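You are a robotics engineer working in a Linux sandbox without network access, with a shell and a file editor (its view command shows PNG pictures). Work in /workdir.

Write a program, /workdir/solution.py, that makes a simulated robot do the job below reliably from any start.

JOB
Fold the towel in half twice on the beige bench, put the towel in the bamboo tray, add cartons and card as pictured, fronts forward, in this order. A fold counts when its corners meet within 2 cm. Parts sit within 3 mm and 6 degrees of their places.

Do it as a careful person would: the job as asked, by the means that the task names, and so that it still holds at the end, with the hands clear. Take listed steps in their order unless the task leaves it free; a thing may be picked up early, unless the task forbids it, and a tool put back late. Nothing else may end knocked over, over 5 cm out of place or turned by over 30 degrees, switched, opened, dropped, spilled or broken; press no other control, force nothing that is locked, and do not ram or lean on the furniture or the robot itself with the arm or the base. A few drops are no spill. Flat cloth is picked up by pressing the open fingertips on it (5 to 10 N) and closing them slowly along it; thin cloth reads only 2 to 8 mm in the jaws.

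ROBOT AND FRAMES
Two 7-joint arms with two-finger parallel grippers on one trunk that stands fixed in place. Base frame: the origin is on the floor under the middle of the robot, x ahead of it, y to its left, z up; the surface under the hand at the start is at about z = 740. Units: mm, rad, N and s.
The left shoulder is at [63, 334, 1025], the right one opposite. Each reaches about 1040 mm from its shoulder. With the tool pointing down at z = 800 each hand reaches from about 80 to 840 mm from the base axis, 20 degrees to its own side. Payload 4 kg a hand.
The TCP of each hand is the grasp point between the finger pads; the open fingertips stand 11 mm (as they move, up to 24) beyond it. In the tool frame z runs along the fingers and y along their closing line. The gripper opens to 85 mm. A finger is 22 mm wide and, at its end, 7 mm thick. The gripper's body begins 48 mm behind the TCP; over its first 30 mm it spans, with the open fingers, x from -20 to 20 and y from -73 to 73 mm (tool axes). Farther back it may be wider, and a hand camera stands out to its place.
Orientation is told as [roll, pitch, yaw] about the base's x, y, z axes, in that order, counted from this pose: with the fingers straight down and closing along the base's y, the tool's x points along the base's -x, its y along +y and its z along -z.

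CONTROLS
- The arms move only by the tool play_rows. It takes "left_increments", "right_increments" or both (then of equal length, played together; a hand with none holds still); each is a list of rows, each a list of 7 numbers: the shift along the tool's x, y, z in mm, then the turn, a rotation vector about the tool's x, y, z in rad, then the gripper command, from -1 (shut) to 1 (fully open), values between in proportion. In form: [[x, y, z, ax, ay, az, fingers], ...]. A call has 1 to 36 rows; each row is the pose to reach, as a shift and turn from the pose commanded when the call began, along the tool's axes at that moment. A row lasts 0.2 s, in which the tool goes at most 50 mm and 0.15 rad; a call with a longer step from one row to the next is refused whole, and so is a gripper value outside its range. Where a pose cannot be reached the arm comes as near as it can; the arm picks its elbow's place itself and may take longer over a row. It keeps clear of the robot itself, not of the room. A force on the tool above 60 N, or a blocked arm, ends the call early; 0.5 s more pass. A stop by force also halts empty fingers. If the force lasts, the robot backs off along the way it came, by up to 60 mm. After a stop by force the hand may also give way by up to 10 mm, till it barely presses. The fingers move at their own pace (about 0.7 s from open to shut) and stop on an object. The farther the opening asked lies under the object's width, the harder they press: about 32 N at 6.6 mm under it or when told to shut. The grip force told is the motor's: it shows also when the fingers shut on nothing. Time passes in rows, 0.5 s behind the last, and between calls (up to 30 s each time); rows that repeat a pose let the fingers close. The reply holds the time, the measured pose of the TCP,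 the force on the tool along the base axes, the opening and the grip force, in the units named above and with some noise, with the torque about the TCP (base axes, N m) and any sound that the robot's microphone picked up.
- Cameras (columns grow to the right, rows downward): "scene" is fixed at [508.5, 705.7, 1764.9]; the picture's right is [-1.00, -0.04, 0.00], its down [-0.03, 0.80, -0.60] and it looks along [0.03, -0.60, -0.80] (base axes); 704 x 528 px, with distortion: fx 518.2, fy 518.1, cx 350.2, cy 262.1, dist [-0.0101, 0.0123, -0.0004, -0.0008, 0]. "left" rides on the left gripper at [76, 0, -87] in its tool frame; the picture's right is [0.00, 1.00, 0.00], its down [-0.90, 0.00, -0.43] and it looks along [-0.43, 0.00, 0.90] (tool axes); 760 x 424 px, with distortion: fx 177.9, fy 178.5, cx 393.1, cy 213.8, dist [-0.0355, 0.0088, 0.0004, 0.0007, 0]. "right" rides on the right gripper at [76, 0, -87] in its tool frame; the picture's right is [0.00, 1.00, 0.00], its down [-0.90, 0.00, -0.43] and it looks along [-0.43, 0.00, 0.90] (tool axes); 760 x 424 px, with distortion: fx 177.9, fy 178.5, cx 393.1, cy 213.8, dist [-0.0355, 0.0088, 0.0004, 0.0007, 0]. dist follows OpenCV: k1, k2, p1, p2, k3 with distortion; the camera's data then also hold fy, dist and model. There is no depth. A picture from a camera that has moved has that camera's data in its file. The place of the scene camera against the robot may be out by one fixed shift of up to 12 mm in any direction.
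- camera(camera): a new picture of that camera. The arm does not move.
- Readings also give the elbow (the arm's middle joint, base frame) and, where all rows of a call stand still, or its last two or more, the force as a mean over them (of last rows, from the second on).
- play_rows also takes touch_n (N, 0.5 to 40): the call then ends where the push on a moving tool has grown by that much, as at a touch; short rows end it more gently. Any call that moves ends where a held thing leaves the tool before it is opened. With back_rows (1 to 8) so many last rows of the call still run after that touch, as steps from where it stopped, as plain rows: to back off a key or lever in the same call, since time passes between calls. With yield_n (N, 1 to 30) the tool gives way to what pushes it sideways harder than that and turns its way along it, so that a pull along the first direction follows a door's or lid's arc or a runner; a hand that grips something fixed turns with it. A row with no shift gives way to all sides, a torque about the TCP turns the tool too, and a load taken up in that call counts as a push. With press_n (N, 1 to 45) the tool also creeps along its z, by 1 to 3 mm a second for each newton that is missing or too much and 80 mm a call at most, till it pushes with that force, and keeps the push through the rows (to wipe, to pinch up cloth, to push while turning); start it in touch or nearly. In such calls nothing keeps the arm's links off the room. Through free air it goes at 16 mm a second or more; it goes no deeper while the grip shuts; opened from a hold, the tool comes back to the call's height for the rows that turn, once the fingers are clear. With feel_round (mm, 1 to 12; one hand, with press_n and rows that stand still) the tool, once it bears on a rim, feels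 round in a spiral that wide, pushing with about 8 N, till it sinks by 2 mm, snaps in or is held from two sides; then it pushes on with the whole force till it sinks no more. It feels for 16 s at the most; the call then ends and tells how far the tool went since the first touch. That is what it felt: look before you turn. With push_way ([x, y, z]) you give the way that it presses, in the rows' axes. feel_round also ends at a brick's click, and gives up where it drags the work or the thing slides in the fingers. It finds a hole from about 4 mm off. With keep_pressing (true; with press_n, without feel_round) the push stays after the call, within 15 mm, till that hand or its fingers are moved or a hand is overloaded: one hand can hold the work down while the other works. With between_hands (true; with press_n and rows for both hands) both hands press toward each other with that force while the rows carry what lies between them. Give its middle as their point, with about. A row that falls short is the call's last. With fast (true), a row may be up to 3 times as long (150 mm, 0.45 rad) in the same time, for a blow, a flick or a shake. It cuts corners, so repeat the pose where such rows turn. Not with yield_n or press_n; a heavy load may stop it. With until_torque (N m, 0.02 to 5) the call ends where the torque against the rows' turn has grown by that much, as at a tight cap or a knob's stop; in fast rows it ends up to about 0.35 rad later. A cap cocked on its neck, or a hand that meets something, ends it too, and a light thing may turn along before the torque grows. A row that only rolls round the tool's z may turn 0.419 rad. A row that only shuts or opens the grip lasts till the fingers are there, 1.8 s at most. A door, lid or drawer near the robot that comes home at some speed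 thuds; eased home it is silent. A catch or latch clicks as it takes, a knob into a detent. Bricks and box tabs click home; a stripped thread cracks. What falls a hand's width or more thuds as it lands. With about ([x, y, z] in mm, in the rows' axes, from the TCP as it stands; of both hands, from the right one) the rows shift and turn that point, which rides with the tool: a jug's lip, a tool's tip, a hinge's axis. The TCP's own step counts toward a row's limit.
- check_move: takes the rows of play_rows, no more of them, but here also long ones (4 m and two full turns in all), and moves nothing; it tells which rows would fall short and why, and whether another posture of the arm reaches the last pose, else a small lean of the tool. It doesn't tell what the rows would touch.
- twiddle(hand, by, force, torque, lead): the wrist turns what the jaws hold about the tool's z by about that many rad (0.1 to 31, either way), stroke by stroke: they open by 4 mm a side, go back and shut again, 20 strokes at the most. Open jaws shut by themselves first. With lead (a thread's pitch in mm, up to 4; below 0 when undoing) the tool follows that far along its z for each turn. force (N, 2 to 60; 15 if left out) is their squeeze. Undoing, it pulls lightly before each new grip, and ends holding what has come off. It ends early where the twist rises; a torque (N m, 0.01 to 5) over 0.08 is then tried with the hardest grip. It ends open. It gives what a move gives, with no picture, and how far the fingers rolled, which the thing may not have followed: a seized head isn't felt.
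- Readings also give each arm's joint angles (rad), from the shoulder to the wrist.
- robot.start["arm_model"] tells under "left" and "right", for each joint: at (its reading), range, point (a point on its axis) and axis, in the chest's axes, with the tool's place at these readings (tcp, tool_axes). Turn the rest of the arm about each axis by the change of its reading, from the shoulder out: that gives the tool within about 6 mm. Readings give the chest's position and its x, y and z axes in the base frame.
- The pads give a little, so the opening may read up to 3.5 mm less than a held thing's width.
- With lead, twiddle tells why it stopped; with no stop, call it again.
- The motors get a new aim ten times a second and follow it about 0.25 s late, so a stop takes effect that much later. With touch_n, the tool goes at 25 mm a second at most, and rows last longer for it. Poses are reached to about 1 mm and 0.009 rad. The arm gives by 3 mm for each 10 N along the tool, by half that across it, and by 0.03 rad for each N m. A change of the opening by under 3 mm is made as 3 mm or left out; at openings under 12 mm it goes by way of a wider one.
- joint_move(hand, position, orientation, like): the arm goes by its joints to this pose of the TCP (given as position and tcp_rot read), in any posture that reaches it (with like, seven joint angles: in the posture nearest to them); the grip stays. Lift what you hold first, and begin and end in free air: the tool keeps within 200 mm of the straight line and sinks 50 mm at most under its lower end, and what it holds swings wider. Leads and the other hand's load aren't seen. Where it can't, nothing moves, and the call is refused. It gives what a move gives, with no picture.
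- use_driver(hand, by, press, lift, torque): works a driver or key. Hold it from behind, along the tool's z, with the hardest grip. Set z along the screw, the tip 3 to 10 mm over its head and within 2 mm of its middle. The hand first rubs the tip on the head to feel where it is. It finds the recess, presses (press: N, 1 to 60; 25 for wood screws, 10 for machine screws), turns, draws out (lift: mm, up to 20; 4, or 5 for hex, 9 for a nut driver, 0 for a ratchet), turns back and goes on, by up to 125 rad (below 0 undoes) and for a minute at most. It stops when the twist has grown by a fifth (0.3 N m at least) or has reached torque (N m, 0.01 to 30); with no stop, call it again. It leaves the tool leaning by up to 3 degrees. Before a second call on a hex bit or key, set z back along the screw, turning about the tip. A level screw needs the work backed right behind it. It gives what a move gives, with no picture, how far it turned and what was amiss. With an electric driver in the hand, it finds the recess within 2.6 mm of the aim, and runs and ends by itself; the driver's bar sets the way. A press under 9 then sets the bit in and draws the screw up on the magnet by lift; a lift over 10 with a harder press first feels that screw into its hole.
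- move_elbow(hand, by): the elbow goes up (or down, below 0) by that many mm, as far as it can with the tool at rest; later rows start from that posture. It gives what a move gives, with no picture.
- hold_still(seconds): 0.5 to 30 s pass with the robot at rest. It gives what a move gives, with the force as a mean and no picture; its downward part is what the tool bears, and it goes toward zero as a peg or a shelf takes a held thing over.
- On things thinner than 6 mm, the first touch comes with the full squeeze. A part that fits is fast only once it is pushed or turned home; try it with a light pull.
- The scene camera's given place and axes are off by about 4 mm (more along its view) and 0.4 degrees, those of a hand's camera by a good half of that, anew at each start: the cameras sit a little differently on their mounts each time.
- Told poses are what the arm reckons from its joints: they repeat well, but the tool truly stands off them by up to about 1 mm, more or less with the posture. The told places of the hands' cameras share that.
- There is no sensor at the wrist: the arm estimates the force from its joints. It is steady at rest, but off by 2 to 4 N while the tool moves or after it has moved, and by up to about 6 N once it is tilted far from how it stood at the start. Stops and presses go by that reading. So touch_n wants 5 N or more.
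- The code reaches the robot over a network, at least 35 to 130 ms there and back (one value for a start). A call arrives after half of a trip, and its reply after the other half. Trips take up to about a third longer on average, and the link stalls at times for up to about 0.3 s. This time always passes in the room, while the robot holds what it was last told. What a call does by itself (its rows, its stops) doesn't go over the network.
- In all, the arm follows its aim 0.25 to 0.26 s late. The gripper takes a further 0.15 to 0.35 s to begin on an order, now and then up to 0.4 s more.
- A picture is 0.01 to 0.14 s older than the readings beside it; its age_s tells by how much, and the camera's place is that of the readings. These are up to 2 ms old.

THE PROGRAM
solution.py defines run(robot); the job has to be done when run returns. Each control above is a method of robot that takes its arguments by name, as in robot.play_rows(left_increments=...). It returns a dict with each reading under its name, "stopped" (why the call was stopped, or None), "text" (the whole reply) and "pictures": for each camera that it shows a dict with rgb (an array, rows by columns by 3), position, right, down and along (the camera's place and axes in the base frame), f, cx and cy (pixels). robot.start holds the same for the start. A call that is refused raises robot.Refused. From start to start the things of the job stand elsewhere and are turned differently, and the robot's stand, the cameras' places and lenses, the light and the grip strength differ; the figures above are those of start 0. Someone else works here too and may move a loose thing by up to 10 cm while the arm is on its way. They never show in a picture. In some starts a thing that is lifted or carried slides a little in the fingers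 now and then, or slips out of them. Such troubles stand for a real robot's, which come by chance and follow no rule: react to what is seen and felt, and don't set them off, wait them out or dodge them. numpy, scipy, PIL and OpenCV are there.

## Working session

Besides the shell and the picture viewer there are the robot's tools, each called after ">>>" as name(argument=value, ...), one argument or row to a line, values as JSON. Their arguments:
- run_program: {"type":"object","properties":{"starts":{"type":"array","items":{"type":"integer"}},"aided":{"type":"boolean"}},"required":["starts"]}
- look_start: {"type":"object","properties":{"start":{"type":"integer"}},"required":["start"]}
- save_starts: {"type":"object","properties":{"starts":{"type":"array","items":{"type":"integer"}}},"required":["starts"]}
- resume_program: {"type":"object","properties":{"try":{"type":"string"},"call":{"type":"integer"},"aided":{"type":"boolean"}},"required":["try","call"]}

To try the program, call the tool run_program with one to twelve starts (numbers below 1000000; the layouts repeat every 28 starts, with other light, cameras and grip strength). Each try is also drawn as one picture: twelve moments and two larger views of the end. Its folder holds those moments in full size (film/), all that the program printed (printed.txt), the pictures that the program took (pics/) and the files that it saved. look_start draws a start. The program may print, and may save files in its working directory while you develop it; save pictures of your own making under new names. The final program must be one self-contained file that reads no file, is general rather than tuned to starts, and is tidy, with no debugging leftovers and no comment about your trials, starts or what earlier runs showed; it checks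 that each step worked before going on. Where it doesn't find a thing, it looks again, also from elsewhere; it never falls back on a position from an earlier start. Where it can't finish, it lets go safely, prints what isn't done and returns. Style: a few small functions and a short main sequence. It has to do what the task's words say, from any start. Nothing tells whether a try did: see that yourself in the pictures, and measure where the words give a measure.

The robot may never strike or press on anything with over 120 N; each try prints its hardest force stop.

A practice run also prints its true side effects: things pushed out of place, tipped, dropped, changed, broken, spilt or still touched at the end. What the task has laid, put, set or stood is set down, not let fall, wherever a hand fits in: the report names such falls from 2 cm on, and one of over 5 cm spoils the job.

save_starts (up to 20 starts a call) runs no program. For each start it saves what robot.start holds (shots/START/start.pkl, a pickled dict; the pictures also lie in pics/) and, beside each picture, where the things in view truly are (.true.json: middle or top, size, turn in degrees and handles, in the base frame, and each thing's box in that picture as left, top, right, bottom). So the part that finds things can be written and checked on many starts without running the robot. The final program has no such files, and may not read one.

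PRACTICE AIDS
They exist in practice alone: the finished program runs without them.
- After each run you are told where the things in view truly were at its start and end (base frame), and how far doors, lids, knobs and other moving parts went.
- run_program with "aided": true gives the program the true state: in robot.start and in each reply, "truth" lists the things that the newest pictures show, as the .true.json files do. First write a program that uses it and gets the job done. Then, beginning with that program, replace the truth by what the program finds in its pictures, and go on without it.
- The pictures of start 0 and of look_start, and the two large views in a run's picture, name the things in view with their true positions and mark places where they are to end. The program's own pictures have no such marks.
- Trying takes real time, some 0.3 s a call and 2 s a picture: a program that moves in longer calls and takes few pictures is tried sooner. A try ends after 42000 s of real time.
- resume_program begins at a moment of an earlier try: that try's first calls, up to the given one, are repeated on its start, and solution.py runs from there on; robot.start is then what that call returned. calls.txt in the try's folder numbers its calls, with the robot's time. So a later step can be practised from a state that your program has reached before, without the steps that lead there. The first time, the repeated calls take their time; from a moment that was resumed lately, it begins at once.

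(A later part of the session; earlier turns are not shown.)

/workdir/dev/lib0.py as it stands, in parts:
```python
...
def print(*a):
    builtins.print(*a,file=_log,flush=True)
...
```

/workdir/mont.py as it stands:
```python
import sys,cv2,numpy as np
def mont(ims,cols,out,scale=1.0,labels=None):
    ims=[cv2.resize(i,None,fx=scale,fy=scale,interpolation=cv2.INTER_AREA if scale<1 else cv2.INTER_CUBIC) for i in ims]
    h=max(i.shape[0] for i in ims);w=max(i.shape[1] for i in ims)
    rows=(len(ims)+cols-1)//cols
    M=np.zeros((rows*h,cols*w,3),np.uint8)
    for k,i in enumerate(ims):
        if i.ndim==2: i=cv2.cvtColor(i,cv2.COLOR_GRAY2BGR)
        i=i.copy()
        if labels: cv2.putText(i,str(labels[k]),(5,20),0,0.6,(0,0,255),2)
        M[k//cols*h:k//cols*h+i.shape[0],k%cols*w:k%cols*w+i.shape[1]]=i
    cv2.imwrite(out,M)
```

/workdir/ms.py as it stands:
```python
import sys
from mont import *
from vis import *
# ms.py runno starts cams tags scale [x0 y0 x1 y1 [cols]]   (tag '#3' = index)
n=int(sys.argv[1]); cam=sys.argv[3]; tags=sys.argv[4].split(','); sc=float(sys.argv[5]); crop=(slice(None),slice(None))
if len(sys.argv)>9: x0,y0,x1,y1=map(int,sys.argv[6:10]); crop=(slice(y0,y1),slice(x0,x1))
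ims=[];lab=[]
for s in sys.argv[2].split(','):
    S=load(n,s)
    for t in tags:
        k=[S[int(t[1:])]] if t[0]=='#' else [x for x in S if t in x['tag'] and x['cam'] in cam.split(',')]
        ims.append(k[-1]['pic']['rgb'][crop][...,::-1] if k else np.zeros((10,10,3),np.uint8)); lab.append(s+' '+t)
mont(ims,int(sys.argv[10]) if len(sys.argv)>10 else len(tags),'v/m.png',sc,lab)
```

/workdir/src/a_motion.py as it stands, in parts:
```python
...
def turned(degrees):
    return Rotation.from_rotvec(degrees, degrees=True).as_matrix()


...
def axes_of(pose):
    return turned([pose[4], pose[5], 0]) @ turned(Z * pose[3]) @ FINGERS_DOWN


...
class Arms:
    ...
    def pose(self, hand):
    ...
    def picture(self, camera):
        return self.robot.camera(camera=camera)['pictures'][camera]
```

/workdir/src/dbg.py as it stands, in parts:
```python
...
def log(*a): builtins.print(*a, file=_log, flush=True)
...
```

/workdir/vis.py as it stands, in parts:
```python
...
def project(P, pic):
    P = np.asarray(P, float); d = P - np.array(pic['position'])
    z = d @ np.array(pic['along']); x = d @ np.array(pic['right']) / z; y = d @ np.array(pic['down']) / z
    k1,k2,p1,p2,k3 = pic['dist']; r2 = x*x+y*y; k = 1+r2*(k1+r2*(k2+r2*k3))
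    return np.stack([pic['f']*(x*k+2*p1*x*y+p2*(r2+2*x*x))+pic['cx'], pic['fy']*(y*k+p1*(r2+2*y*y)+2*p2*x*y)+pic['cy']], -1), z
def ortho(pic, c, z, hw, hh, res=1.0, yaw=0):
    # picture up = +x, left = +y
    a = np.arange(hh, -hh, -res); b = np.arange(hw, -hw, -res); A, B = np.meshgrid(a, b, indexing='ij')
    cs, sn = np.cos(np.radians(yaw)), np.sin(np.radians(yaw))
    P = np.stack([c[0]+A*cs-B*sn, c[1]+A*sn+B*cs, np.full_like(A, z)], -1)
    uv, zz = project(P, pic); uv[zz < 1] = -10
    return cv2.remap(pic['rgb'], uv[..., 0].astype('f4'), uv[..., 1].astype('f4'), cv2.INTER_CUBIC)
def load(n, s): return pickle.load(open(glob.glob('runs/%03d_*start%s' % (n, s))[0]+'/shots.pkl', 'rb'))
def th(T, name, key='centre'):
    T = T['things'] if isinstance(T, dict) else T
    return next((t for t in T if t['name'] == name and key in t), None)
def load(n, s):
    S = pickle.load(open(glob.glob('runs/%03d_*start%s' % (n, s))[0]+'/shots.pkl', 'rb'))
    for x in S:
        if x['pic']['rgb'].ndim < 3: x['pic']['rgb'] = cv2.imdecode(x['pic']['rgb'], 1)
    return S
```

View /workdir/runs/015_start0/film.png

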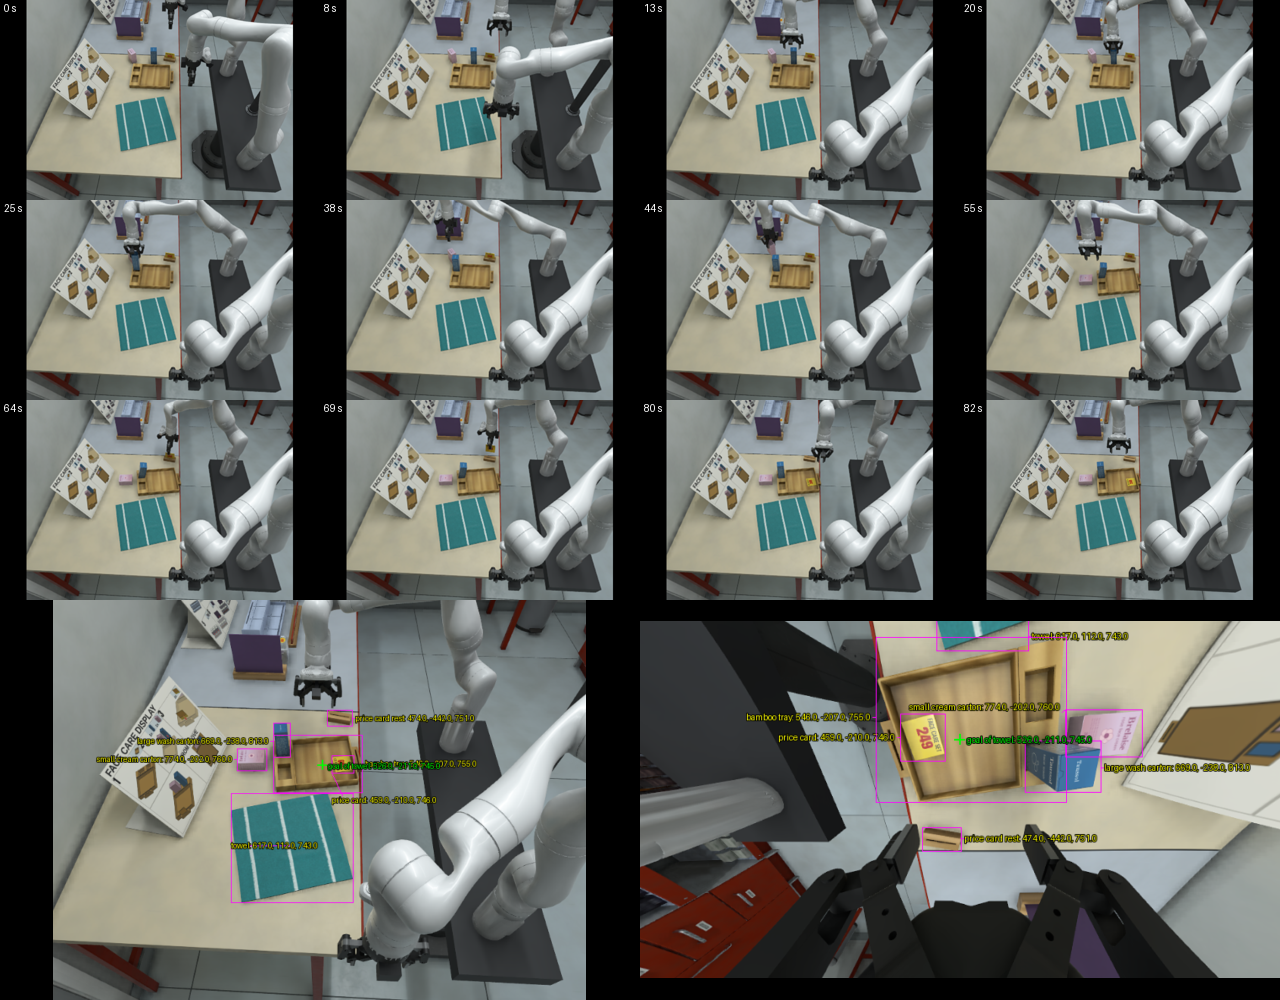

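```bash
cd /workdir; for s in 22 4; do echo == $s; grep -v '^  pic' runs/015_start$s/log.txt | sed "s/'box.*//; s/{'name': '[a-z ]*', //; s/'size': [^]]*\], //; s/; the commanded.*has got//; s/the force on the tool changed by as much as was asked[^{]*//" | cut -c1-230 | awk -v s=$s '(s==22 && NR>5 && NR<26) || (s==4 && NR>33)'; done;  grep -hE '^(IN|END) (large|price)' runs/015_*/log.txt | sed 's/stopped.*//; s/None.*//' | paste - - | cut -c1-200
```

```text
== 22
  [10] r [575,-325,961,-90,0,0] e=[-0.1,-0.4,0.8,-0.2,0.1,0.3] F=[-0.8,1.3,0.3] w=85.2 ff=0.0 q7=1.3 q3=-0.6 []  
  [16] r [575,-275,910,-248,0,0] e=[-0.1,0.0,-0.2,-0.1,-0.3,-0.0] F=[0.3,0.8,0.6] w=85.2 ff=0.1 q7=-1.3 q3=0.1 []  
  [17] r [575,-274,858,-248,0,0] e=[-0.2,0.5,-0.3,0.0,0.1,0.3] F=[-0.4,-0.1,0.8] w=68.5 ff=0.1 q7=-1.3 q3=0.1 []  
  [19] r [575,-274,858,-248,0,0] e=[0.0,0.0,0.5,-0.1,0.0,-0.1] F=[-0.3,-0.2,0.7] w=43.7 ff=5.1 q7=-1.3 q3=0.1 []  
HELD large wash carton 43.7 5.1 'centre': [575.0, -275.0, 808.0], 'yaw': 112.0, 'tilt': 0, 'foot_top_z': [740.0, 875.0]}
  [21] r [575,-275,962,-248,0,0] e=[0.1,-0.3,-0.7,0.1,-0.1,-0.0] F=[-0.5,-0.2,-1.4] w=43.7 ff=5.4 q7=-1.3 q3=0.1 []  
  [26] r [610,-149,896,-90,0,0] e=[-0.1,0.2,0.0,-0.2,-0.1,-0.3] F=[-0.4,-0.4,-0.1] w=43.7 ff=5.5 q7=1.0 q3=-0.6 []  
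OVER large wash carton [ 609.9 -149.3  896.   -90.2   -0.1   -0.3   42. ] 'centre': [610.0, -149.0, 846.0], 'yaw': -90.0, 'tilt': 0, 'foot_top_z': [778.0, 913.0]}
  [27] r [610,-149,896,-90,0,0] e=[-0.1,0.3,0.1,0.2,0.4,0.0] F=[0.2,-0.1,-1.0] w=43.7 ff=5.4 q7=1.0 q3=-0.6 []  
  [29] r [610,-150,887,-90,0,0] e=[-0.1,-0.4,27.8,0.3,0.4,0.0] F=[0.0,-0.3,-0.6] w=43.7 ff=5.3 q7=1.0 q3=-0.6 ['touch_n'] stopped in row 5 (right hand): 
IN large wash carton (0, 2.5) bottom z 768.8 [ 0.  -0.3 -0.6] stopped in row 5 (right hand): {'name': 'bamboo tray', 'centre': [494.0, -102.0, 755.0], 'size': [212.0, 297.0, 30.0], 'yaw': -90.0, 'tilt': 0, 'foot_top_z': [740.0, 77
  [30] r [610,-150,888,-90,0,0] e=[0.1,0.2,1.3,0.0,0.0,0.0] F=[-0.2,-0.6,0.2] w=64.5 ff=0.2 q7=1.0 q3=-0.6 []  
  [32] r [610,-148,960,-90,0,0] e=[-0.3,1.4,0.4,0.0,-0.2,0.1] F=[0.2,-0.5,-0.6] w=64.5 ff=0.0 q7=1.0 q3=-0.6 []  
END large wash carton (0, 2.5) [ 138. -142.   37.] 90.0 108 tray [0. 0. 0.] -90.0
  [33] r [610,-148,959,-90,0,0] e=[0.2,-0.2,-1.4,0.0,-0.0,0.1] F=[0.5,-0.7,-0.3] w=64.5 ff=0.0 q7=1.0 q3=-0.6 []  
  [34] r [695,-206,960,-90,0,0] e=[-0.2,-0.4,0.2,-0.1,-0.1,0.2] F=[0.2,1.1,-0.3] w=85.2 ff=0.0 q7=1.2 q3=-0.5 []  
  [38] r [696,-156,866,4,0,0] e=[0.8,-0.3,0.6,0.1,-0.1,-0.0] F=[-0.2,0.0,1.6] w=85.2 ff=0.1 q7=2.7 q3=-0.8 []  
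  [39] r [695,-157,813,4,0,0] e=[0.0,-0.8,-0.2,0.1,0.1,-0.3] F=[-0.6,0.3,0.2] w=64.5 ff=0.1 q7=2.6 q3=-0.8 []  
  [41] r [694,-156,813,4,0,0] e=[-0.6,0.7,0.5,0.0,0.0,-0.1] F=[-0.5,0.2,0.2] w=39.7 ff=4.9 q7=2.6 q3=-0.8 []  
HELD small cream carton 39.7 4.9 'centre': [695.0, -156.0, 785.0], 'yaw': 4.0, 'tilt': 0, 'foot_top_z': [740.0, 830.0]}
== 4
END small cream carton (0, 0) [137.  41.  70.] -90.0 0 tray [-19.   5.   0.] -90.0
  [47] r [610,-160,960,-90,0,0] e=[0.3,-0.5,-0.5,0.0,-0.0,0.1] F=[0.9,-1.0,0.1] w=59.9 ff=0.1 q7=1.1 q3=-0.4 []  
  [50] r [404,-423,960,-90,0,0] e=[0.5,1.0,-0.4,0.2,0.3,0.1] F=[-0.1,-0.4,0.0] w=85.1 ff=0.0 q7=1.7 q3=-0.4 []  
  [53] r [404,-376,842,-147,0,0] e=[-0.2,-1.5,-0.1,-0.1,-0.4,-0.1] F=[1.7,-1.5,1.3] w=85.1 ff=0.1 q7=0.5 q3=-0.2 []  
  [55] r [404,-374,797,-147,0,0] e=[-0.4,0.5,-0.4,-0.4,0.2,-0.1] F=[0.0,-1.1,0.7] w=26.8 ff=0.0 q7=0.5 q3=-0.2 []  
  [56] r [404,-374,797,-147,0,0] e=[0.0,0.0,0.1,0.0,0.0,0.0] F=[-0.1,-1.1,0.8] w=2.9 ff=30.8 q7=0.5 q3=-0.2 []  
HELD price card 2.9 30.8 'centre': [403.0, -373.0, 776.0], 'yaw': -147.0, 'tilt': 0, 'foot_top_z': [745.0, 807.0]}
  [58] r [404,-374,871,-147,0,0] e=[0.4,-0.4,-0.6,-0.0,-0.0,-0.2] F=[-0.6,-0.7,0.0] w=0.0 ff=29.0 q7=0.6 q3=-0.3 [] stopped in row 4 (right hand): the held thing left the tool; the commanded pose is now the measured one NOTE ['sto
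  [60] r [336,-196,829,-90,0,0] e=[-0.7,0.6,-0.8,-0.1,-0.2,0.0] F=[-0.2,-2.3,0.7] w=0.0 ff=29.0 q7=0.7 q3=-0.5 []  
OVER price card [ 336.3 -196.4  829.2  -90.1   -0.2    0.     0. ] 'centre': [403.0, -373.0, 776.0], 'yaw': -147.0, 'tilt': 0, 'foot_top_z': [745.0, 807.0]}
  [61] r [338,-198,831,-90,0,0] e=[0.8,-0.7,0.8,0.2,0.2,0.2] F=[1.1,-1.4,0.7] w=0.0 ff=29.1 q7=0.7 q3=-0.5 []  
  [64] r [337,-197,793,-90,0,0] e=[-0.1,-0.4,-0.4,0.1,0.1,-0.2] F=[0.0,-1.7,1.1] w=0.0 ff=29.1 q7=0.6 q3=-0.4 ['touch_n']  
IN price card (0, 0) bottom z 740.6 [ 0.  -1.7  1.1] None 'centre': [403.0, -373.0, 776.0], 'yaw': -147.0, 'tilt': 0, 'foot_top_z': [745.0, 807.0]} {'name': 'bamboo tray', 'centre': [475.0, -197.0, 755.0], 'size': [212.0, 297.0, 3
  [65] r [337,-197,793,-90,0,0] e=[-0.3,0.3,0.8,-0.0,0.0,-0.1] F=[-1.2,-1.0,2.7] w=22.9 ff=0.0 q7=0.6 q3=-0.4 []  
  [67] r [337,-196,959,-90,0,0] e=[0.4,0.6,-1.0,0.0,0.0,0.0] F=[-0.9,-2.0,0.8] w=22.9 ff=0.0 q7=1.0 q3=-0.7 []  
END price card (0, 0) [ -51. -176.   31.] -147.0 0 tray [1. 0. 0.] -90.0
  [69] r [474,-257,960,-90,0,0] e=[-1.4,-0.1,0.0,-0.2,-0.1,-0.1] F=[0.3,-0.8,0.3] w=85.1 ff=0.1 q7=1.2 q3=-0.6 []  
IN large wash carton (-1.5, -1.5) bottom z 746.6 [ 1.3 -0.8  0.1] 	END large wash carton (-1.5, -1.5) [136. -52.  68.] -90.0 0 tray [0. 0. 0.] -90.0
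IN price card (-1.5, -1.5) bottom z 764.9 [ 0.5 -0.8  0.3] 	END price card (-1.5, -1.5) [-67.   1.   1.] -77.0 90 tray [0. 0. 0.] -81.0
IN large wash carton (0, -1.5) bottom z 746.8 [-1.3  0.6  0.5] 	END large wash carton (0, -1.5) [136. -52.  68.] -90.0 0 tray [0. 0. 0.] -90.0
IN price card (0, -1.5) bottom z 763.1 [-2.2 -0.8  0.9] 	END price card (0, -1.5) [-118.    0.   32.] -91.0 0 tray [0. 0. 0.] -91.0
IN large wash carton (-2, 0) bottom z 746.4 [-0.9 -0.6  0. ] 	END large wash carton (-2, 0) [136. -50.  68.] -90.0 0 tray [0. 0. 0.] -90.0
IN price card (-2, 0) bottom z 745.3 [-0.9 -1.1  0.9] 	END price card (-2, 0) [-117.    0.   32.] -90.0 3 tray [0. 0. 0.] -90.0
IN large wash carton (0, -2.5) bottom z 745.9 [ 0.4 -0.2  2.5] 	END large wash carton (0, -2.5) [137. -51.  68.] -90.0 0 tray [0. 0. 0.] -90.0
IN price card (0, -2.5) bottom z 770.4 [ 1.2 -0.3  0.8] 	END price card (0, -2.5) [-184.  221. -629.] 0.0 90 tray [0. 0. 0.] -71.0
IN large wash carton (2, 0) bottom z 745.5 [-1.2  0.8  1.2] 	END large wash carton (2, 0) [138. -49.  68.] -90.0 0 tray [0. 0. 0.] -90.0
IN price card (2, 0) bottom z 763.9 [-1.   0.9  1.6] 	END price card (2, 0) [-117.   -1.   32.] -90.0 2 tray [0. 0. 0.] -90.0
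IN large wash carton (-1, 0) bottom z 746.0 [ 0.4 -0.5  1.4] 	END large wash carton (-1, 0) [136. -50.  68.] -90.0 0 tray [0. 0. 0.] -90.0
IN price card (-1, 0) bottom z 778.6 [-0.4  0.7  0.7] 	END price card (-1, 0) [-118.   -2.   32.] -89.0 0 tray [0. 0. 0.] -89.0
IN large wash carton (1.5, 1.5) bottom z 744.6 [ 0.3  1.2 -0.2] 	END large wash carton (1.5, 1.5) [138. -49.  68.] -90.0 0 tray [0. 0. 0.] -90.0
IN large wash carton (0, 2.5) bottom z 768.8 [ 0.  -0.3 -0.6] 	END large wash carton (0, 2.5) [ 138. -142.   37.] 90.0 108 tray [0. 0. 0.] -90.0
IN price card (0, 2.5) bottom z 763.5 [-0.5 -0.7  1.1] 	END price card (0, 2.5) [-119.    1.   32.] -90.0 3 tray [0. 0. 0.] -90.0
IN large wash carton (0, 0) bottom z 747.9 [ 0.1 -0.6  0.4] 	END large wash carton (0, 0) [136. -50.  68.] -90.0 0 tray [0. 0. 0.] -90.0
IN price card (0, 0) bottom z 740.6 [ 0.  -1.7  1.1] 	END price card (0, 0) [ -51. -176.   31.] -147.0 0 tray [1. 0. 0.] -90.0
IN large wash carton (0, 0) bottom z 745.9 [-0.4  1.3 -0.6] 	END large wash carton (0, 0) [137. -50.  68.] -90.0 0 tray [0. 0. 0.] -90.0
IN price card (0, 0) bottom z 775.2 [0.2 1.5 0.4] 	END price card (0, 0) [   0.   36. -739.] 39.0 93 tray [0. 0. 0.] -67.0
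IN large wash carton (1, 0) bottom z 745.8 [-0.3 -0.2 -1.9] 	END large wash carton (1, 0) [138. -51.  68.] -89.0 0 tray [0. 0. 0.] -90.0
IN price card (1, 0) bottom z 769.5 [-0.5  1.6  1.6] 	END price card (1, 0) [-60.   4.   1.] -37.0 90 tray [0. 0. 0.] -69.0
```

```bash
cd /workdir; python3 ms.py 15 11 right 'wash carton look,wash carton hover,wash carton held,wash carton over,cream carton look,cream carton hover,cream carton held,cream carton over,card look,card hover,card held,card over' 1.05 200 0 590 330 4
```

```text
(no output)
```

View /workdir/v/m.png

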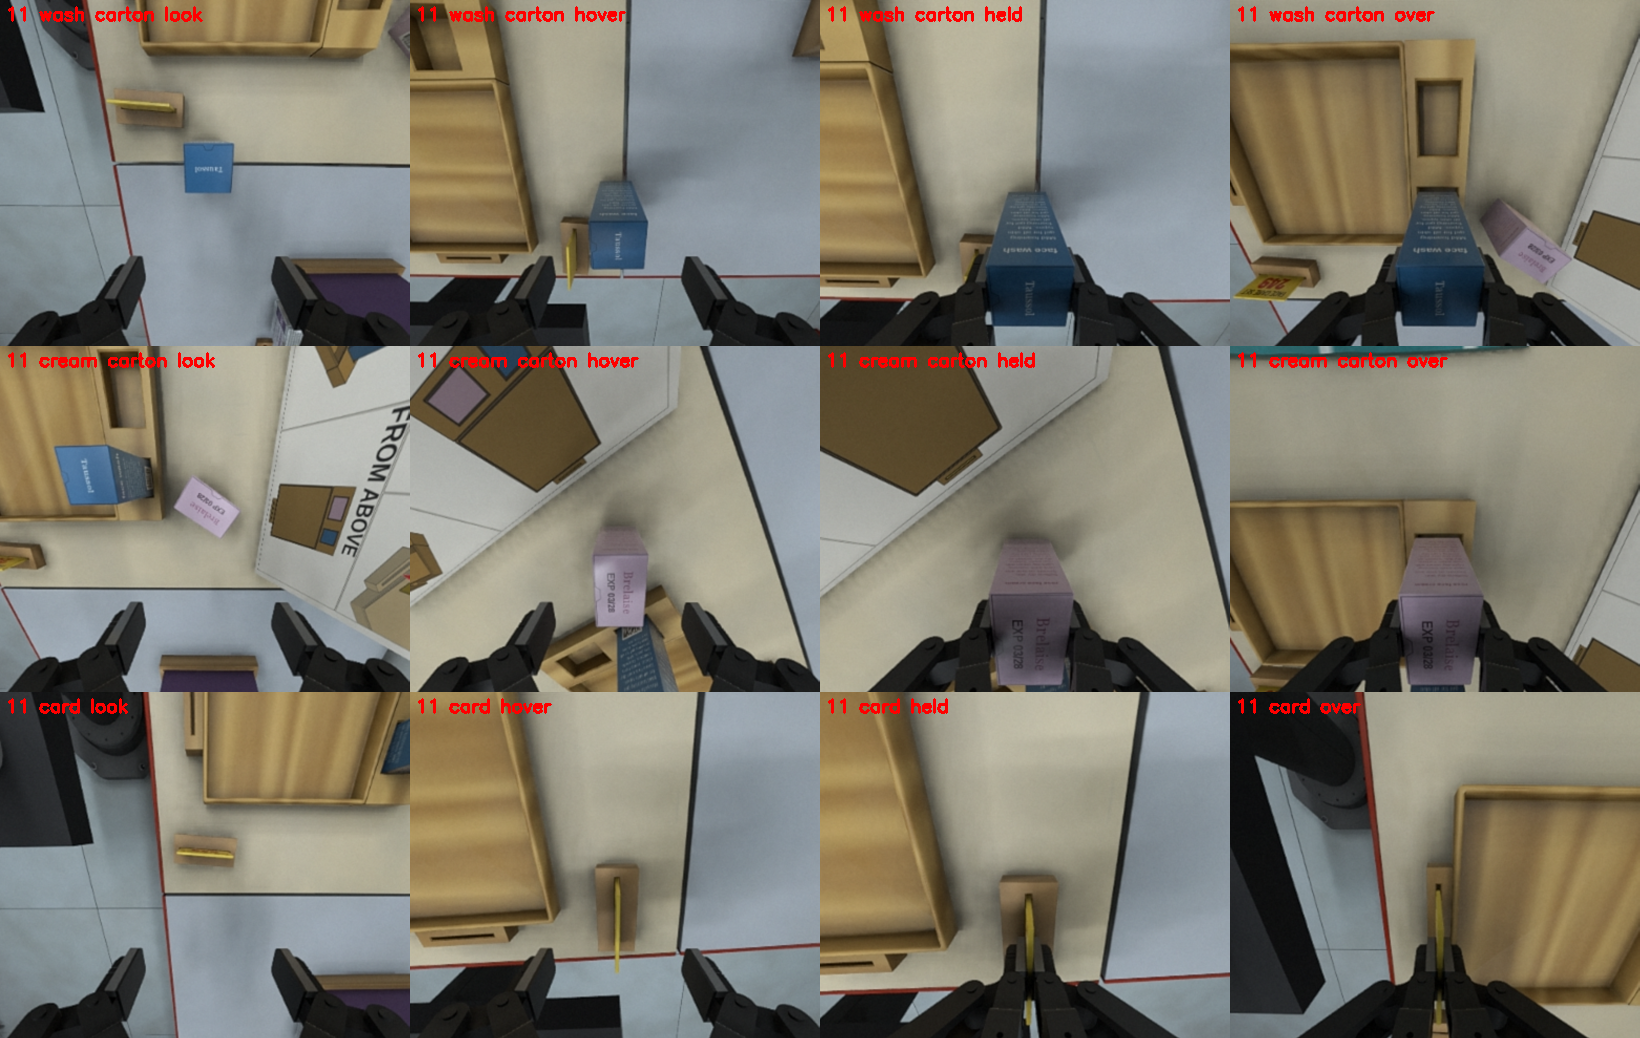

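```bash
cd /workdir; cat > t_a.py <<'EOF'
from vis import *
from mont import *
ims=[]
st=[0,1,2,4,5,6,9,11,14,16,21,22]
D={s:load(15,s) for s in st}
for name,hw,hh in (('large wash carton',26,26),('small cream carton',37,26)):
  for tag in (' look',' hover'):
    for s in st:
        k=[x for x in D[s] if x['tag']==name+tag]
        t=th(k[0]['truth'],name) if k else None
        if not t: ims.append(np.zeros((10,10,3),np.uint8)); continue
        ims.append(ortho(k[0]['pic'],t['centre'],t['foot_top_z'][1],hw,hh,0.4 if hw<30 else .55,t['yaw']+90)[...,::-1])
mont(ims,12,'v/m.png')
EOF
python3 t_a.py
```

```text
(no output)
```

View /workdir/v/m.png

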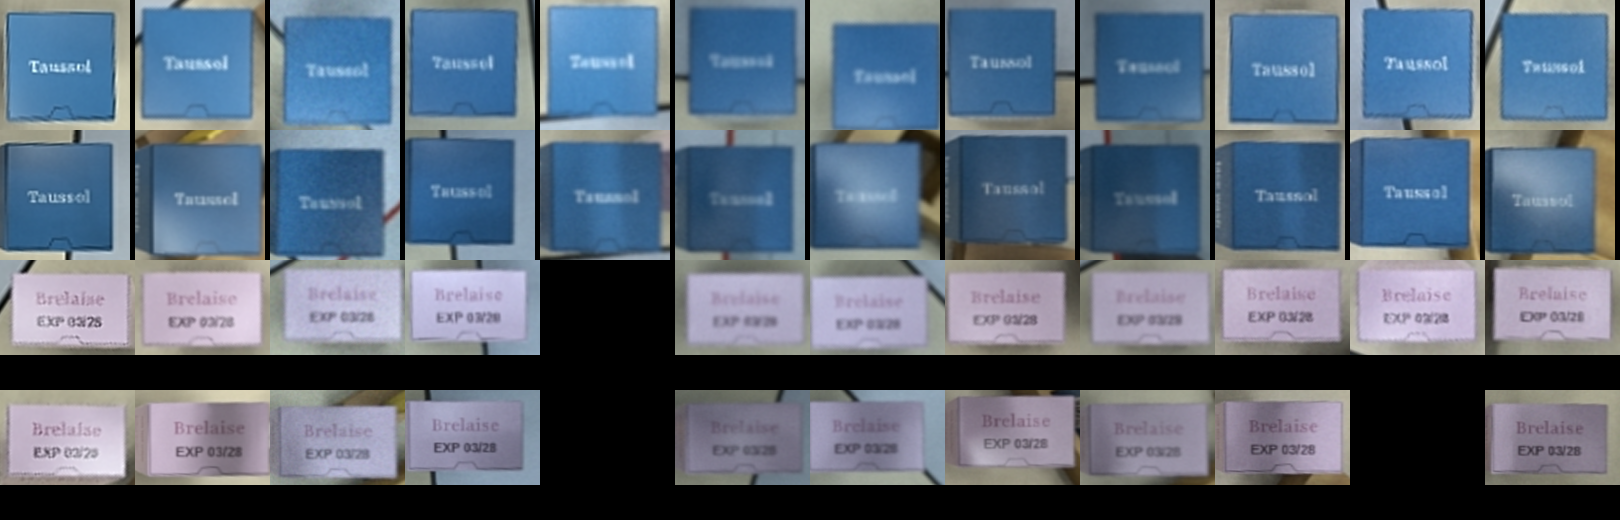

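```bash
cd /workdir; cat > t_a.py <<'EOF'
from vis import *
from mont import *
import json
from scipy.spatial.transform import Rotation as Rot
np.set_printoptions(precision=2,suppress=True,linewidth=200)
C={}
def add(k,pic,P):
    uv,z=project(P,pic); ok=(z>0)&(uv[:,0]>2)&(uv[:,0]<pic['rgb'].shape[1]-3)&(uv[:,1]>2)&(uv[:,1]<(235 if pic['f']<300 else 525))
    if ok.mean()<.9: return
    c=np.median(pic['rgb'][uv[ok,1].round().astype(int),uv[ok,0].round().astype(int)],0)+1.
    C.setdefault(k,[]).append([np.log(c[0]/c[1]),np.log(c[2]/c[1]),c.max()])
g=np.array([[a,b,0] for a in np.linspace(-1,1,7) for b in np.linspace(-1,1,7)])
def pics():
    for s in [0,1,2,4,5,6,9,11,14,16,21,22]:
        for x in load(15,s)[:6]: yield x['pic'],x['truth']
    for s in range(40):
        S=pickle.load(open('shots/%d/start.pkl'%s,'rb'))
        for c in ('left','right'):
            t=json.load(open(glob.glob('shots/%d/pics/*%s.true.json'%(s,c))[0])); yield S['pictures'][c],t
for pic,T in pics():
    if pic['f']>300: continue
    t=th(T,'towel')
    if t: add('towel',pic,t['centre']+g*70)
    t=th(T,'bamboo tray','top')
    if t: add('tray',pic,t['top']+g*70); add('bench',pic,np.array(t['top'])+[0,135,0]+g*[60,10,0])
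    for n in ('large wash carton','small cream carton'):
        t=th(T,n)
        if t: add(n,pic,[*t['centre'][:2],t['foot_top_z'][1]]+g*13)
    t=th(T,'price card')
    if t and pic['position'][1]>t['centre'][1]+120: add('card',pic,np.array([*t['centre'][:2],798])+g[:,[0,2,1]]*[20,0,4])
    t=th(T,'beige bench','top')
    if t: add('grey',pic,np.array(t['top'])+[-350,-520,0]+g*20)
for k,v in C.items(): v=np.array(v); print(k,len(v),*[np.percentile(v[:,i],[0,5,50,95,100]) for i in range(3)])
ims=[]
for s in range(40):
    S=pickle.load(open('shots/%d/start.pkl'%s,'rb'))
    for c in ('left','right'):
        R=Rot.from_euler('xyz',S[c+'_tcp_rot']).as_matrix()@np.diag([-1,1,-1]); p=S['pictures'][c]
        if s<4: print(R.T@(np.array(p['position'])-S[c+'_position']),R.T@p['along'],p['f'],p['cx'],p['cy'],p['rgb'].shape,p['dist'],S[c+'_gripper_width'])
for s in (0,9,21,22):
    x=load(15,s)[3]; p=x['pic']; from importlib import import_module
    P=x['pose']['right']; R=Rot.from_rotvec([P[4],P[5],0],degrees=True).as_matrix()@Rot.from_euler('z',P[3],degrees=True).as_matrix()@np.diag([-1,1,-1])
    im=cv2.resize(p['rgb'][225:325,270:520,::-1],None,fx=3.2,fy=3.2,interpolation=cv2.INTER_CUBIC); im=(255*(im/255.)**.6).astype('u1').copy()
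    for sg in (1,-1):
        Q=np.array([[-11,42.6*sg,-26],[-11,42.6*sg,11],[11,42.6*sg,11],[11,49.6*sg,11],[11,49.6*sg,-26]])@R.T+P[:3]
        uv=(project(Q,p)[0]-[270,225]+.5)*3.2-.5; cv2.polylines(im,[(uv*16).astype('i4')],False,(0,0,255),1,cv2.LINE_AA,4)
    ims.append(im)
mont(ims,2,'v/m.png')
EOF
python3 t_a.py
```

```text
towel 47 [-1.05 -0.94 -0.85 -0.52 -0.48] [-0.01  0.    0.04  0.09  0.12] [ 96.  107.3 128.  159.8 178. ]
tray 85 [0.06 0.07 0.14 0.18 0.22] [-0.51 -0.48 -0.41 -0.29 -0.27] [134.  141.2 171.  201.8 225. ]
bench 86 [-0.09 -0.05  0.01  0.08  0.19] [-0.57 -0.24 -0.13 -0.08 -0.06] [103.   147.25 181.   219.25 239.  ]
large wash carton 46 [-0.7  -0.67 -0.6  -0.29 -0.21] [0.13 0.22 0.33 0.38 0.38] [128.  132.  165.5 195.5 202. ]
small cream carton 37 [-0.01  0.    0.07  0.1   0.11] [0.09 0.1  0.13 0.16 0.17] [161.  173.6 210.  238.2 245. ]
card 43 [-0.06  0.01  0.13  0.19  0.25] [-1.37 -1.3  -0.99 -0.56 -0.29] [ 85.   90.6 128.  166.5 191. ]
grey 88 [-0.68 -0.36 -0.09 -0.05  0.18] [-0.9   0.02  0.06  0.24  0.39] [ 86.   130.4  186.5  219.65 227.  ]
[ 75.47  -1.2  -87.25] [-0.43 -0.    0.9 ] 177.9 393.1 213.8 (424, 760, 3) [-0.04  0.01  0.    0.    0.  ] 85.2
[ 75.3    1.15 -86.3 ] [-0.43  0.    0.9 ] 177.9 393.1 213.8 (424, 760, 3) [-0.04  0.01  0.    0.    0.  ] 85.2
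[ 76.5   -0.63 -87.3 ] [-0.43  0.    0.9 ] 177.9 393.1 213.8 (424, 760, 3) [-0.04  0.01  0.    0.    0.  ] 85.2
[ 74.73   0.03 -86.35] [-0.43  0.    0.9 ] 177.9 393.1 213.8 (424, 760, 3) [-0.04  0.01  0.    0.    0.  ] 85.2
[ 75.1  -1.6 -87.3] [-0.43  0.    0.9 ] 177.9 393.1 213.8 (424, 760, 3) [-0.04  0.01  0.    0.    0.  ] 85.3
[ 75.5   1.2 -86.2] [-0.43  0.    0.9 ] 177.9 393.1 213.8 (424, 760, 3) [-0.04  0.01  0.    0.    0.  ] 85.3
[ 76.1   1.4 -87.4] [-0.43 -0.    0.9 ] 177.9 393.1 213.8 (424, 760, 3) [-0.04  0.01  0.    0.    0.  ] 85.3
[ 75.87  -1.1  -86.45] [-0.43  0.    0.9 ] 177.9 393.1 213.8 (424, 760, 3) [-0.04  0.01  0.    0.    0.  ] 85.3
```

View /workdir/v/m.png

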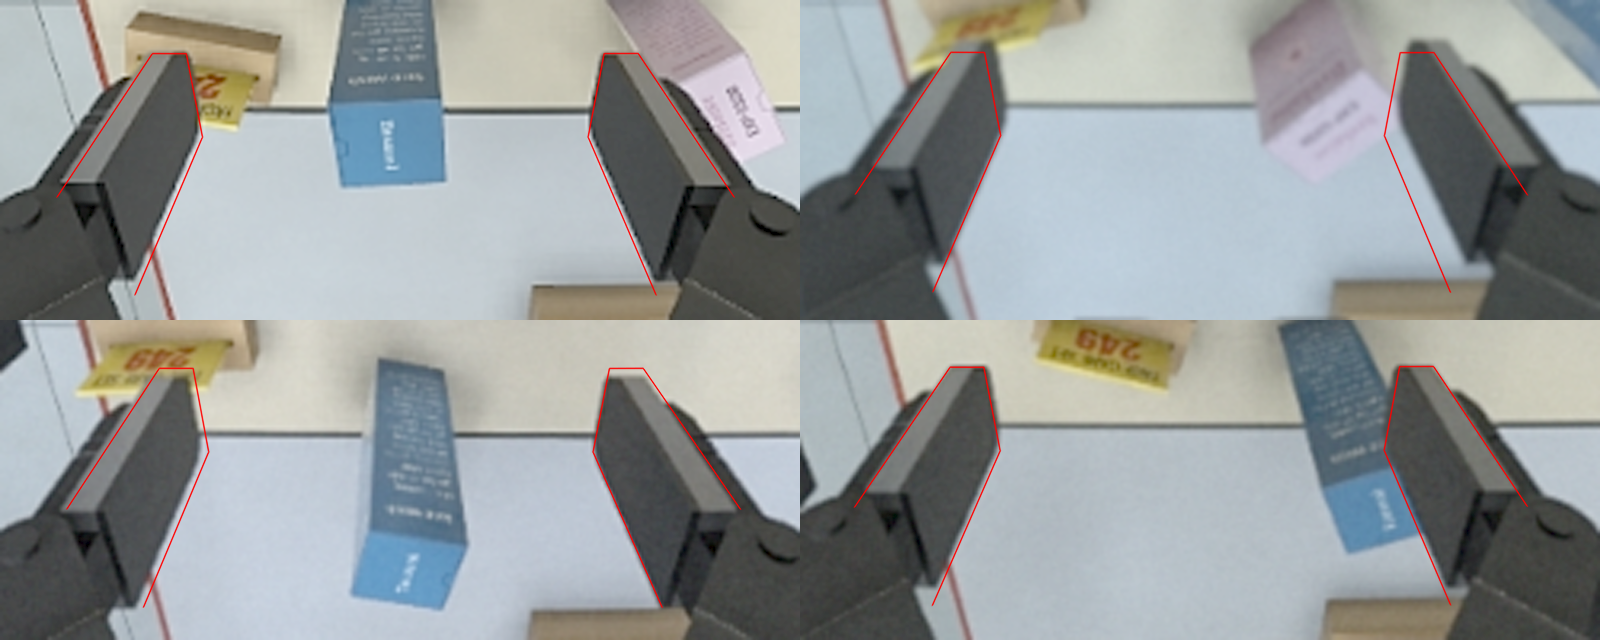

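```bash
cd /workdir; cat > src/b_vision.py <<'EOF'


# ---------------------------------------------------------------- pictures
# A place is a 4 x 4 matrix. A shape is a list of (shade, points, closed): a convex body or an
# open chain of edges, inside which the named shade is stronger than outside.

def place_of(point, yaw=0.0, axes=None):
    place = np.eye(4)
    place[:3, :3] = turned(Z * yaw) if axes is None else axes
    place[:3, 3] = point
    return place


def carried(place, points):
    return np.asarray(points, float) @ place[:3, :3].T + place[:3, 3]


def yaw_of(place):
    return np.degrees(np.arctan2(place[1, 0], place[0, 0]))


def tool_place(pose):
    return place_of(pose[:3], axes=axes_of(pose))


def block(xs, ys, zs):
    return np.array([[x, y, z] for x in xs for y in ys for z in zs], float)


SHADES = {
    'dark': lambda r, g, b: -(r + g + b) / 3,
    'teal': lambda r, g, b: g - r,
    'blue': lambda r, g, b: b - r,
    'pink': lambda r, g, b: 1.5 * (r + b - 2 * g),
    'yellow': lambda r, g, b: 200 * (g - b) / (g + b + 30),
    'bamboo': lambda r, g, b: 250 * (r - b) / (r + b + 30),
}
# Colours by log(red / green), log(blue / green) and the brightest channel.
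COLOURS = {
    'teal': lambda r, b, top: (r < -0.27) & (b < 0.02 - 0.2 * r) & (b > -0.15) & (top > 25),
    'blue': lambda r, b, top: (r < -0.15) & (b > 0.04 - 0.25 * r) & (b > 0.13) & (top > 30),
    'pink': lambda r, b, top: (r + b > 0.075) & (r > -0.04) & (b > -0.05) & (b < 0.24) & (top > 55),
    'yellow': lambda r, b, top: (b < -0.5 - 1.2 * np.maximum(r, 0)) & (r > -0.15) & (top > 50),
    'bamboo': lambda r, b, top: (r > 0.03) & (b < -0.24) & (r < 0.5) & (top > 40),
    'red': lambda r, b, top: (r > 0.55) & (b < 0.3) & (top > 50),
}


class View:
    """A picture freed of distortion, with the place of its camera."""

    def __init__(self, picture, correction=(0, 0, 0)):
        self.lens = np.array([[picture['f'], 0, picture['cx']], [0, picture['fy'], picture['cy']], [0, 0, 1]])
        rgb = cv2.undistort(np.asarray(picture['rgb'], np.uint8), self.lens, np.array(picture['dist'], float))
        self.rgb = cv2.GaussianBlur(rgb.astype(np.float32), (0, 0), 0.7)
        self.axes = np.array([picture['right'], picture['down'], picture['along']], float)
        self.eye = np.array(picture['position'], float) + self.axes.T @ correction

    def pixels(self, points):
        seen = (points - self.eye) @ self.axes.T @ self.lens.T
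        return seen[..., :2] / np.maximum(seen[..., 2:], 1.0)

    def point(self, pixel, z):
        ray = self.axes.T @ np.linalg.solve(self.lens, [*pixel, 1.0])
        return self.eye + ray * (z - self.eye[2]) / min(ray[2], -1e-6)

    def shade(self, name):
        return SHADES[name](*cv2.split(self.rgb))

    def colour(self, name):
        r, g, b = cv2.split(self.rgb + 1)
        return COLOURS[name](np.log(r / g), np.log(b / g), self.rgb.max(axis=2)).astype(np.float32)

    def flat(self, image, points):
        """The image's values at a grid of points; NaN outside the picture."""
        return sample(image, self.pixels(points))


def sample(image, pixels):
    return cv2.remap(image, pixels.astype(np.float32), None, cv2.INTER_LINEAR, borderValue=(np.nan,) * 3)


def grid(place, xs, ys):
    return carried(place, np.stack(np.broadcast_arrays(xs[:, None], ys[None, :], 0.0), -1))


def edge_marks(view, part, place, reach):
    """Points on a part's outline, its normals in the picture, and the nearest matching edges there."""
    shade, points, closed = part
    pixels = view.pixels(carried(place, points))
    order = list(cv2.convexHull(pixels.astype(np.float32), returnPoints=False).ravel()) if closed else list(range(len(points)))
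    marks, normals = [], []
    for a, b in zip(order, order[1:] + order[:closed]):
        count = int(np.clip(np.linalg.norm(pixels[b] - pixels[a]) / 2, 2, 40))
        normal = (pixels[b] - pixels[a])[::-1] * [1, -1]
        normal *= np.sign(normal @ (pixels[a] - pixels.mean(axis=0))) / (np.linalg.norm(normal) + 1e-9)
        marks += list(np.linspace(points[a], points[b], 2 * count + 1)[1::2])
        normals += [normal] * count
    marks, normals = np.array(marks), np.array(normals)
    start = view.pixels(carried(place, marks))
    steps = np.arange(-reach - 1, reach + 1.1, 0.5)
    profile = np.nan_to_num(sample(view.shade(shade), start[:, None] + steps[:, None] * normals[:, None]), nan=1e4)
    drop = profile[:, :-4] - profile[:, 4:]
    best = np.argmax(drop * (1 - 0.3 * np.abs(steps[2:-2]) / reach), axis=1).clip(1, drop.shape[1] - 2)
    before, peak, after = (drop[np.arange(len(best)), best + k] for k in (-1, 0, 1))
    found = (peak > 6) & (peak >= np.maximum(before, after)) & (profile.max(axis=1) < 1e4)
    offset = steps[2:-2][best] + 0.25 * (before - after) / np.minimum(before - 2 * peak + after, -1e-6)
    return marks, normals, start + offset[:, None] * normals, found * np.sqrt(np.clip(peak / 20, 0, 1))


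def fit(views, shape, place, play, reaches=(7, 4, 2.5, 2)):
    """Moves a shape onto its edges, with the given play (mm and degrees, in its own axes).

    Returns the place and the share of the outline that lies on an edge."""
    def moved(change):
        return place @ place_of(change[:3], axes=turned(change[3:]))

    def misses(change):
        return np.concatenate([((view.pixels(carried(moved(change), marks)) - aims) * normals).sum(axis=1)
                               for view, (marks, normals, aims, _) in matches])

    change, play = np.zeros(6), np.maximum(play, 1e-3)
    for reach in reaches:
        matches = [(view, edge_marks(view, part, moved(change), reach)) for view in views for part in shape]
        strength = np.concatenate([match[3] for _, match in matches])
        for _ in range(5):
            miss = np.where(strength > 0, misses(change), 0)
            slopes = np.stack([misses(change + step) - misses(change - step) for step in np.eye(6) * 0.05], 1) * 10
            weight = strength / (1 + (4 * miss / reach) ** 2)
            change -= np.linalg.solve(slopes.T @ (weight[:, None] * slopes) + np.diag(1 / play ** 2),
                                      slopes.T @ (weight * miss) + change / play ** 2)
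    return moved(change), np.mean((strength > 0) & (np.abs(misses(change)) < 1.2))


FINGERS = [('dark', np.array([[-11, 43.3, -20], [-11, 42.6, 11], [11, 42.6, 11], [11, 49.6, 11], [11, 49.6, 4]]) * [1, side, 1], False)
           for side in (1, -1)]


def camera_correction(picture, pose):
    """How far a hand's camera is off its told place (camera axes), from where it sees the open fingers."""
    view = View(picture)
    seen, share = fit([view], FINGERS, tool_place(pose), (2, 2, 2, 0, 0, 0))
    return view.axes @ (pose[:3] - seen[:3, 3]), share
EOF
cat > t_a.py <<'EOF'
exec(open('src/a_motion.py').read()+open('src/b_vision.py').read())
from vis import load, th
np.set_printoptions(precision=2,suppress=True,linewidth=200)
import time
for s in [0,1,2,4,5,6,9,11,14,16,21,22]:
    S=load(15,s); out=[]
    t=time.time()
    for x in S:
        if x['cam']=='right' and x['width']['right']>84.5:
            c,sh=camera_correction(x['pic'],x['pose']['right']); out.append([*c,sh])
    out=np.array(out); print(s,len(out),np.median(out,0),out.std(0),out[0],'%.2f'%((time.time()-t)/len(out)))
EOF
python3 t_a.py
```

```text
0 9 [ 0.04  0.59 -0.09  0.57] [0.55 0.8  0.44 0.04] [0.04 0.59 0.57 0.62] 0.03
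1 9 [-0.   -2.68  2.27  0.53] [0.62 0.38 0.29 0.03] [-0.   -2.78  2.58  0.53] 0.02
2 9 [1.64 0.11 0.23 0.52] [0.71 0.56 0.41 0.06] [1.53 0.74 0.57 0.52] 0.02
4 9 [-1.35  1.74 -1.25  0.57] [0.4  0.33 0.21 0.05] [-1.21  1.69 -1.43  0.49] 0.02
5 4 [1.04 0.39 3.04 0.51] [0.46 0.47 0.19 0.03] [1.   0.37 3.2  0.5 ] 0.03
6 9 [ 0.74 -2.59 -1.01  0.41] [0.32 0.57 0.52 0.05] [ 0.52 -2.18 -1.49  0.39] 0.02
9 9 [-2.23  3.11  0.8   0.48] [0.67 0.34 0.63 0.07] [-2.23  3.13  0.49  0.48] 0.02
11 9 [-2.77 -1.65 -1.96  0.57] [0.22 0.6  0.4  0.06] [-2.88 -1.94 -1.3   0.64] 0.02
14 9 [ 1.66 -0.75  0.67  0.48] [0.67 0.6  0.45 0.1 ] [ 1.72 -0.42  0.93  0.5 ] 0.02
16 9 [-0.93 -1.91 -0.36  0.52] [0.64 0.52 0.47 0.06] [-0.64 -2.69 -0.36  0.47] 0.02
21 5 [ 0.8  -0.41  0.87  0.57] [1.08 0.23 0.21 0.04] [ 0.98 -0.27  0.87  0.57] 0.02
22 9 [ 0.11  0.68 -1.23  0.63] [0.73 0.35 0.41 0.05] [-0.24  0.94 -1.47  0.58] 0.02
```

```bash
cd /workdir; cat > t_a.py <<'EOF'
exec(open('src/a_motion.py').read()+open('src/b_vision.py').read())
from vis import load, th
import cv2
from mont import mont
np.set_printoptions(precision=2,suppress=True,linewidth=200)
for s in [0,9]:
    S=load(15,s)
    for x in S[2:14]:
        P=x['pose']['right']; p=x['pic']; R=axes_of(P)
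        print(s,x['tag'],R.T@(p['position']-P[:3]),np.degrees(R.T@p['along']),np.degrees(R.T@p['right']),p['age_s'],p['position'])
ims=[]
for s in (0,9,6,22):
    x=load(15,s)[3]; c,_=camera_correction(x['pic'],x['pose']['right']); v=View(x['pic'],c); pl=tool_place(x['pose']['right'])
    im=cv2.resize(v.rgb[225:325,270:520,::-1].astype('u1'),None,fx=3.2,fy=3.2,interpolation=cv2.INTER_CUBIC).copy()
    for part in FINGERS:
        m,n,aim,st=edge_marks(v,part,pl,2.5); uv=v.pixels(carried(pl,m))
        for q,w,k in zip(uv,aim,st):
            cv2.circle(im,tuple(((q-[270,225]+.5)*3.2).astype(int)),1,(0,0,255),-1)
            if k>0: cv2.circle(im,tuple(((w-[270,225]+.5)*3.2).astype(int)),1,(0,255,0),-1)
    ims.append(im)
mont(ims,2,'v/m.png')
EOF
python3 t_a.py
```

```text
0 survey [ 76.97   0.41 -86.25] [-24.65  -0.08  51.72] [-0.01 57.3   0.07] 0.044 [ 429.6 -253.4 1136.5]
0 tray [ 76.77   0.   -85.55] [-24.64   0.04  51.73] [-0.01 57.3  -0.05] 0.043 [ 594.8 -236.  1044.9]
0 large wash carton look [ 75.67   0.64 -86.15] [-24.8    0.    51.65] [-0.11 57.3  -0.05] 0.027 [ 592.9 -371.3 1046.6]
0 large wash carton hover [ 76.79   0.08 -86.39] [-24.61  -0.04  51.74] [ 0.03 57.3   0.06] 0.046 [ 587.1 -320.2  995.3]
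0 large wash carton around [ 76.84   0.33 -85.9 ] [-24.61  -0.05  51.74] [-0.   57.3   0.06] 0.054 [ 587.3 -319.7  944.8]
0 large wash carton held [ 77.01   0.43 -85.85] [-24.72   0.01  51.68] [ 0.   57.3  -0.01] 0.028 [ 587.3 -319.7  944.9]
0 large wash carton lifted [ 77.01   0.33 -86.25] [-24.71  -0.02  51.69] [-0.02 57.29  0.01] 0.037 [ 586.7 -319.9 1049.1]
0 large wash carton over [ 76.65  -0.52 -85.7 ] [-24.72  -0.12  51.69] [-0.05 57.3   0.11] 0.03 [ 707.7 -226.6  982.6]
0 large wash carton in [ 76.97   0.28 -86.29] [-24.73  -0.08  51.68] [-0.08 57.3   0.05] 0.053 [ 708.3 -225.7  950.5]
0 large wash carton after [ 76.6    0.23 -86.44] [-24.61  -0.02  51.74] [-0.06 57.3   0.  ] 0.05 [ 709.  -225.8 1046. ]
0 small cream carton look [ 77.1    0.27 -86.4 ] [-24.68   0.    51.71] [-0.07 57.3  -0.03] 0.05 [ 746.1 -362.2 1045.9]
0 small cream carton hover [ 76.14  -1.38 -86.28] [-24.67   0.02  51.71] [-0.02 57.29 -0.03] 0.039 [ 824.8 -431.9 1044.8]
9 survey [ 76.8    0.52 -86.6 ] [-24.6    0.07  51.75] [ 0.01 57.3  -0.07] 0.025 [ 431.5 -253.2 1137.3]
9 tray [ 76.97   0.67 -86.15] [-24.66   0.    51.72] [ 0.02 57.3   0.01] 0.024 [ 445.4 -285.7 1045.7]
9 large wash carton look [ 77.27   0.56 -86.25] [-24.68   0.07  51.71] [ 0.08 57.3  -0.05] 0.05 [ 638.6 -397.4 1046.6]
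9 large wash carton hover [ 76.34  -1.03 -85.94] [-24.71   0.01  51.7 ] [ 0.06 57.29  0.02] 0.026 [ 679.4 -489.9  996.5]
9 large wash carton around [ 76.29  -0.79 -86.26] [-24.65  -0.05  51.72] [-0.03 57.3   0.05] 0.03 [ 679.1 -490.2  943.3]
9 large wash carton held [ 76.55  -0.74 -86.  ] [-24.73  -0.07  51.68] [-0.02 57.3   0.07] 0.046 [ 679.2 -490.1  943.7]
9 large wash carton lifted [ 76.19  -0.73 -86.  ] [-24.7   -0.05  51.7 ] [-0.   57.3   0.06] 0.028 [ 679.4 -491.  1048.8]
9 large wash carton over [ 76.6    0.89 -86.1 ] [-24.65   0.01  51.72] [-0.02 57.3  -0.03] 0.048 [ 561.7 -274.8  981.8]
9 large wash carton in [ 76.6    0.79 -86.1 ] [-24.6    0.01  51.74] [-0.01 57.3  -0.02] 0.045 [ 561.9 -274.9  949.9]
9 large wash carton after [ 76.7    1.08 -85.8 ] [-24.6    0.    51.75] [ 0.03 57.3   0.02] 0.046 [ 561.1 -275.2 1046.3]
9 small cream carton look [ 76.41   0.51 -85.77] [-24.68  -0.06  51.71] [-0.   57.3   0.07] 0.031 [ 513.9 -459.7 1046.2]
9 small cream carton hover [ 77.13  -0.07 -85.94] [-24.67  -0.1   51.72] [ 0.  57.3  0.1] 0.053 [ 566.6 -428.6  950.8]
```

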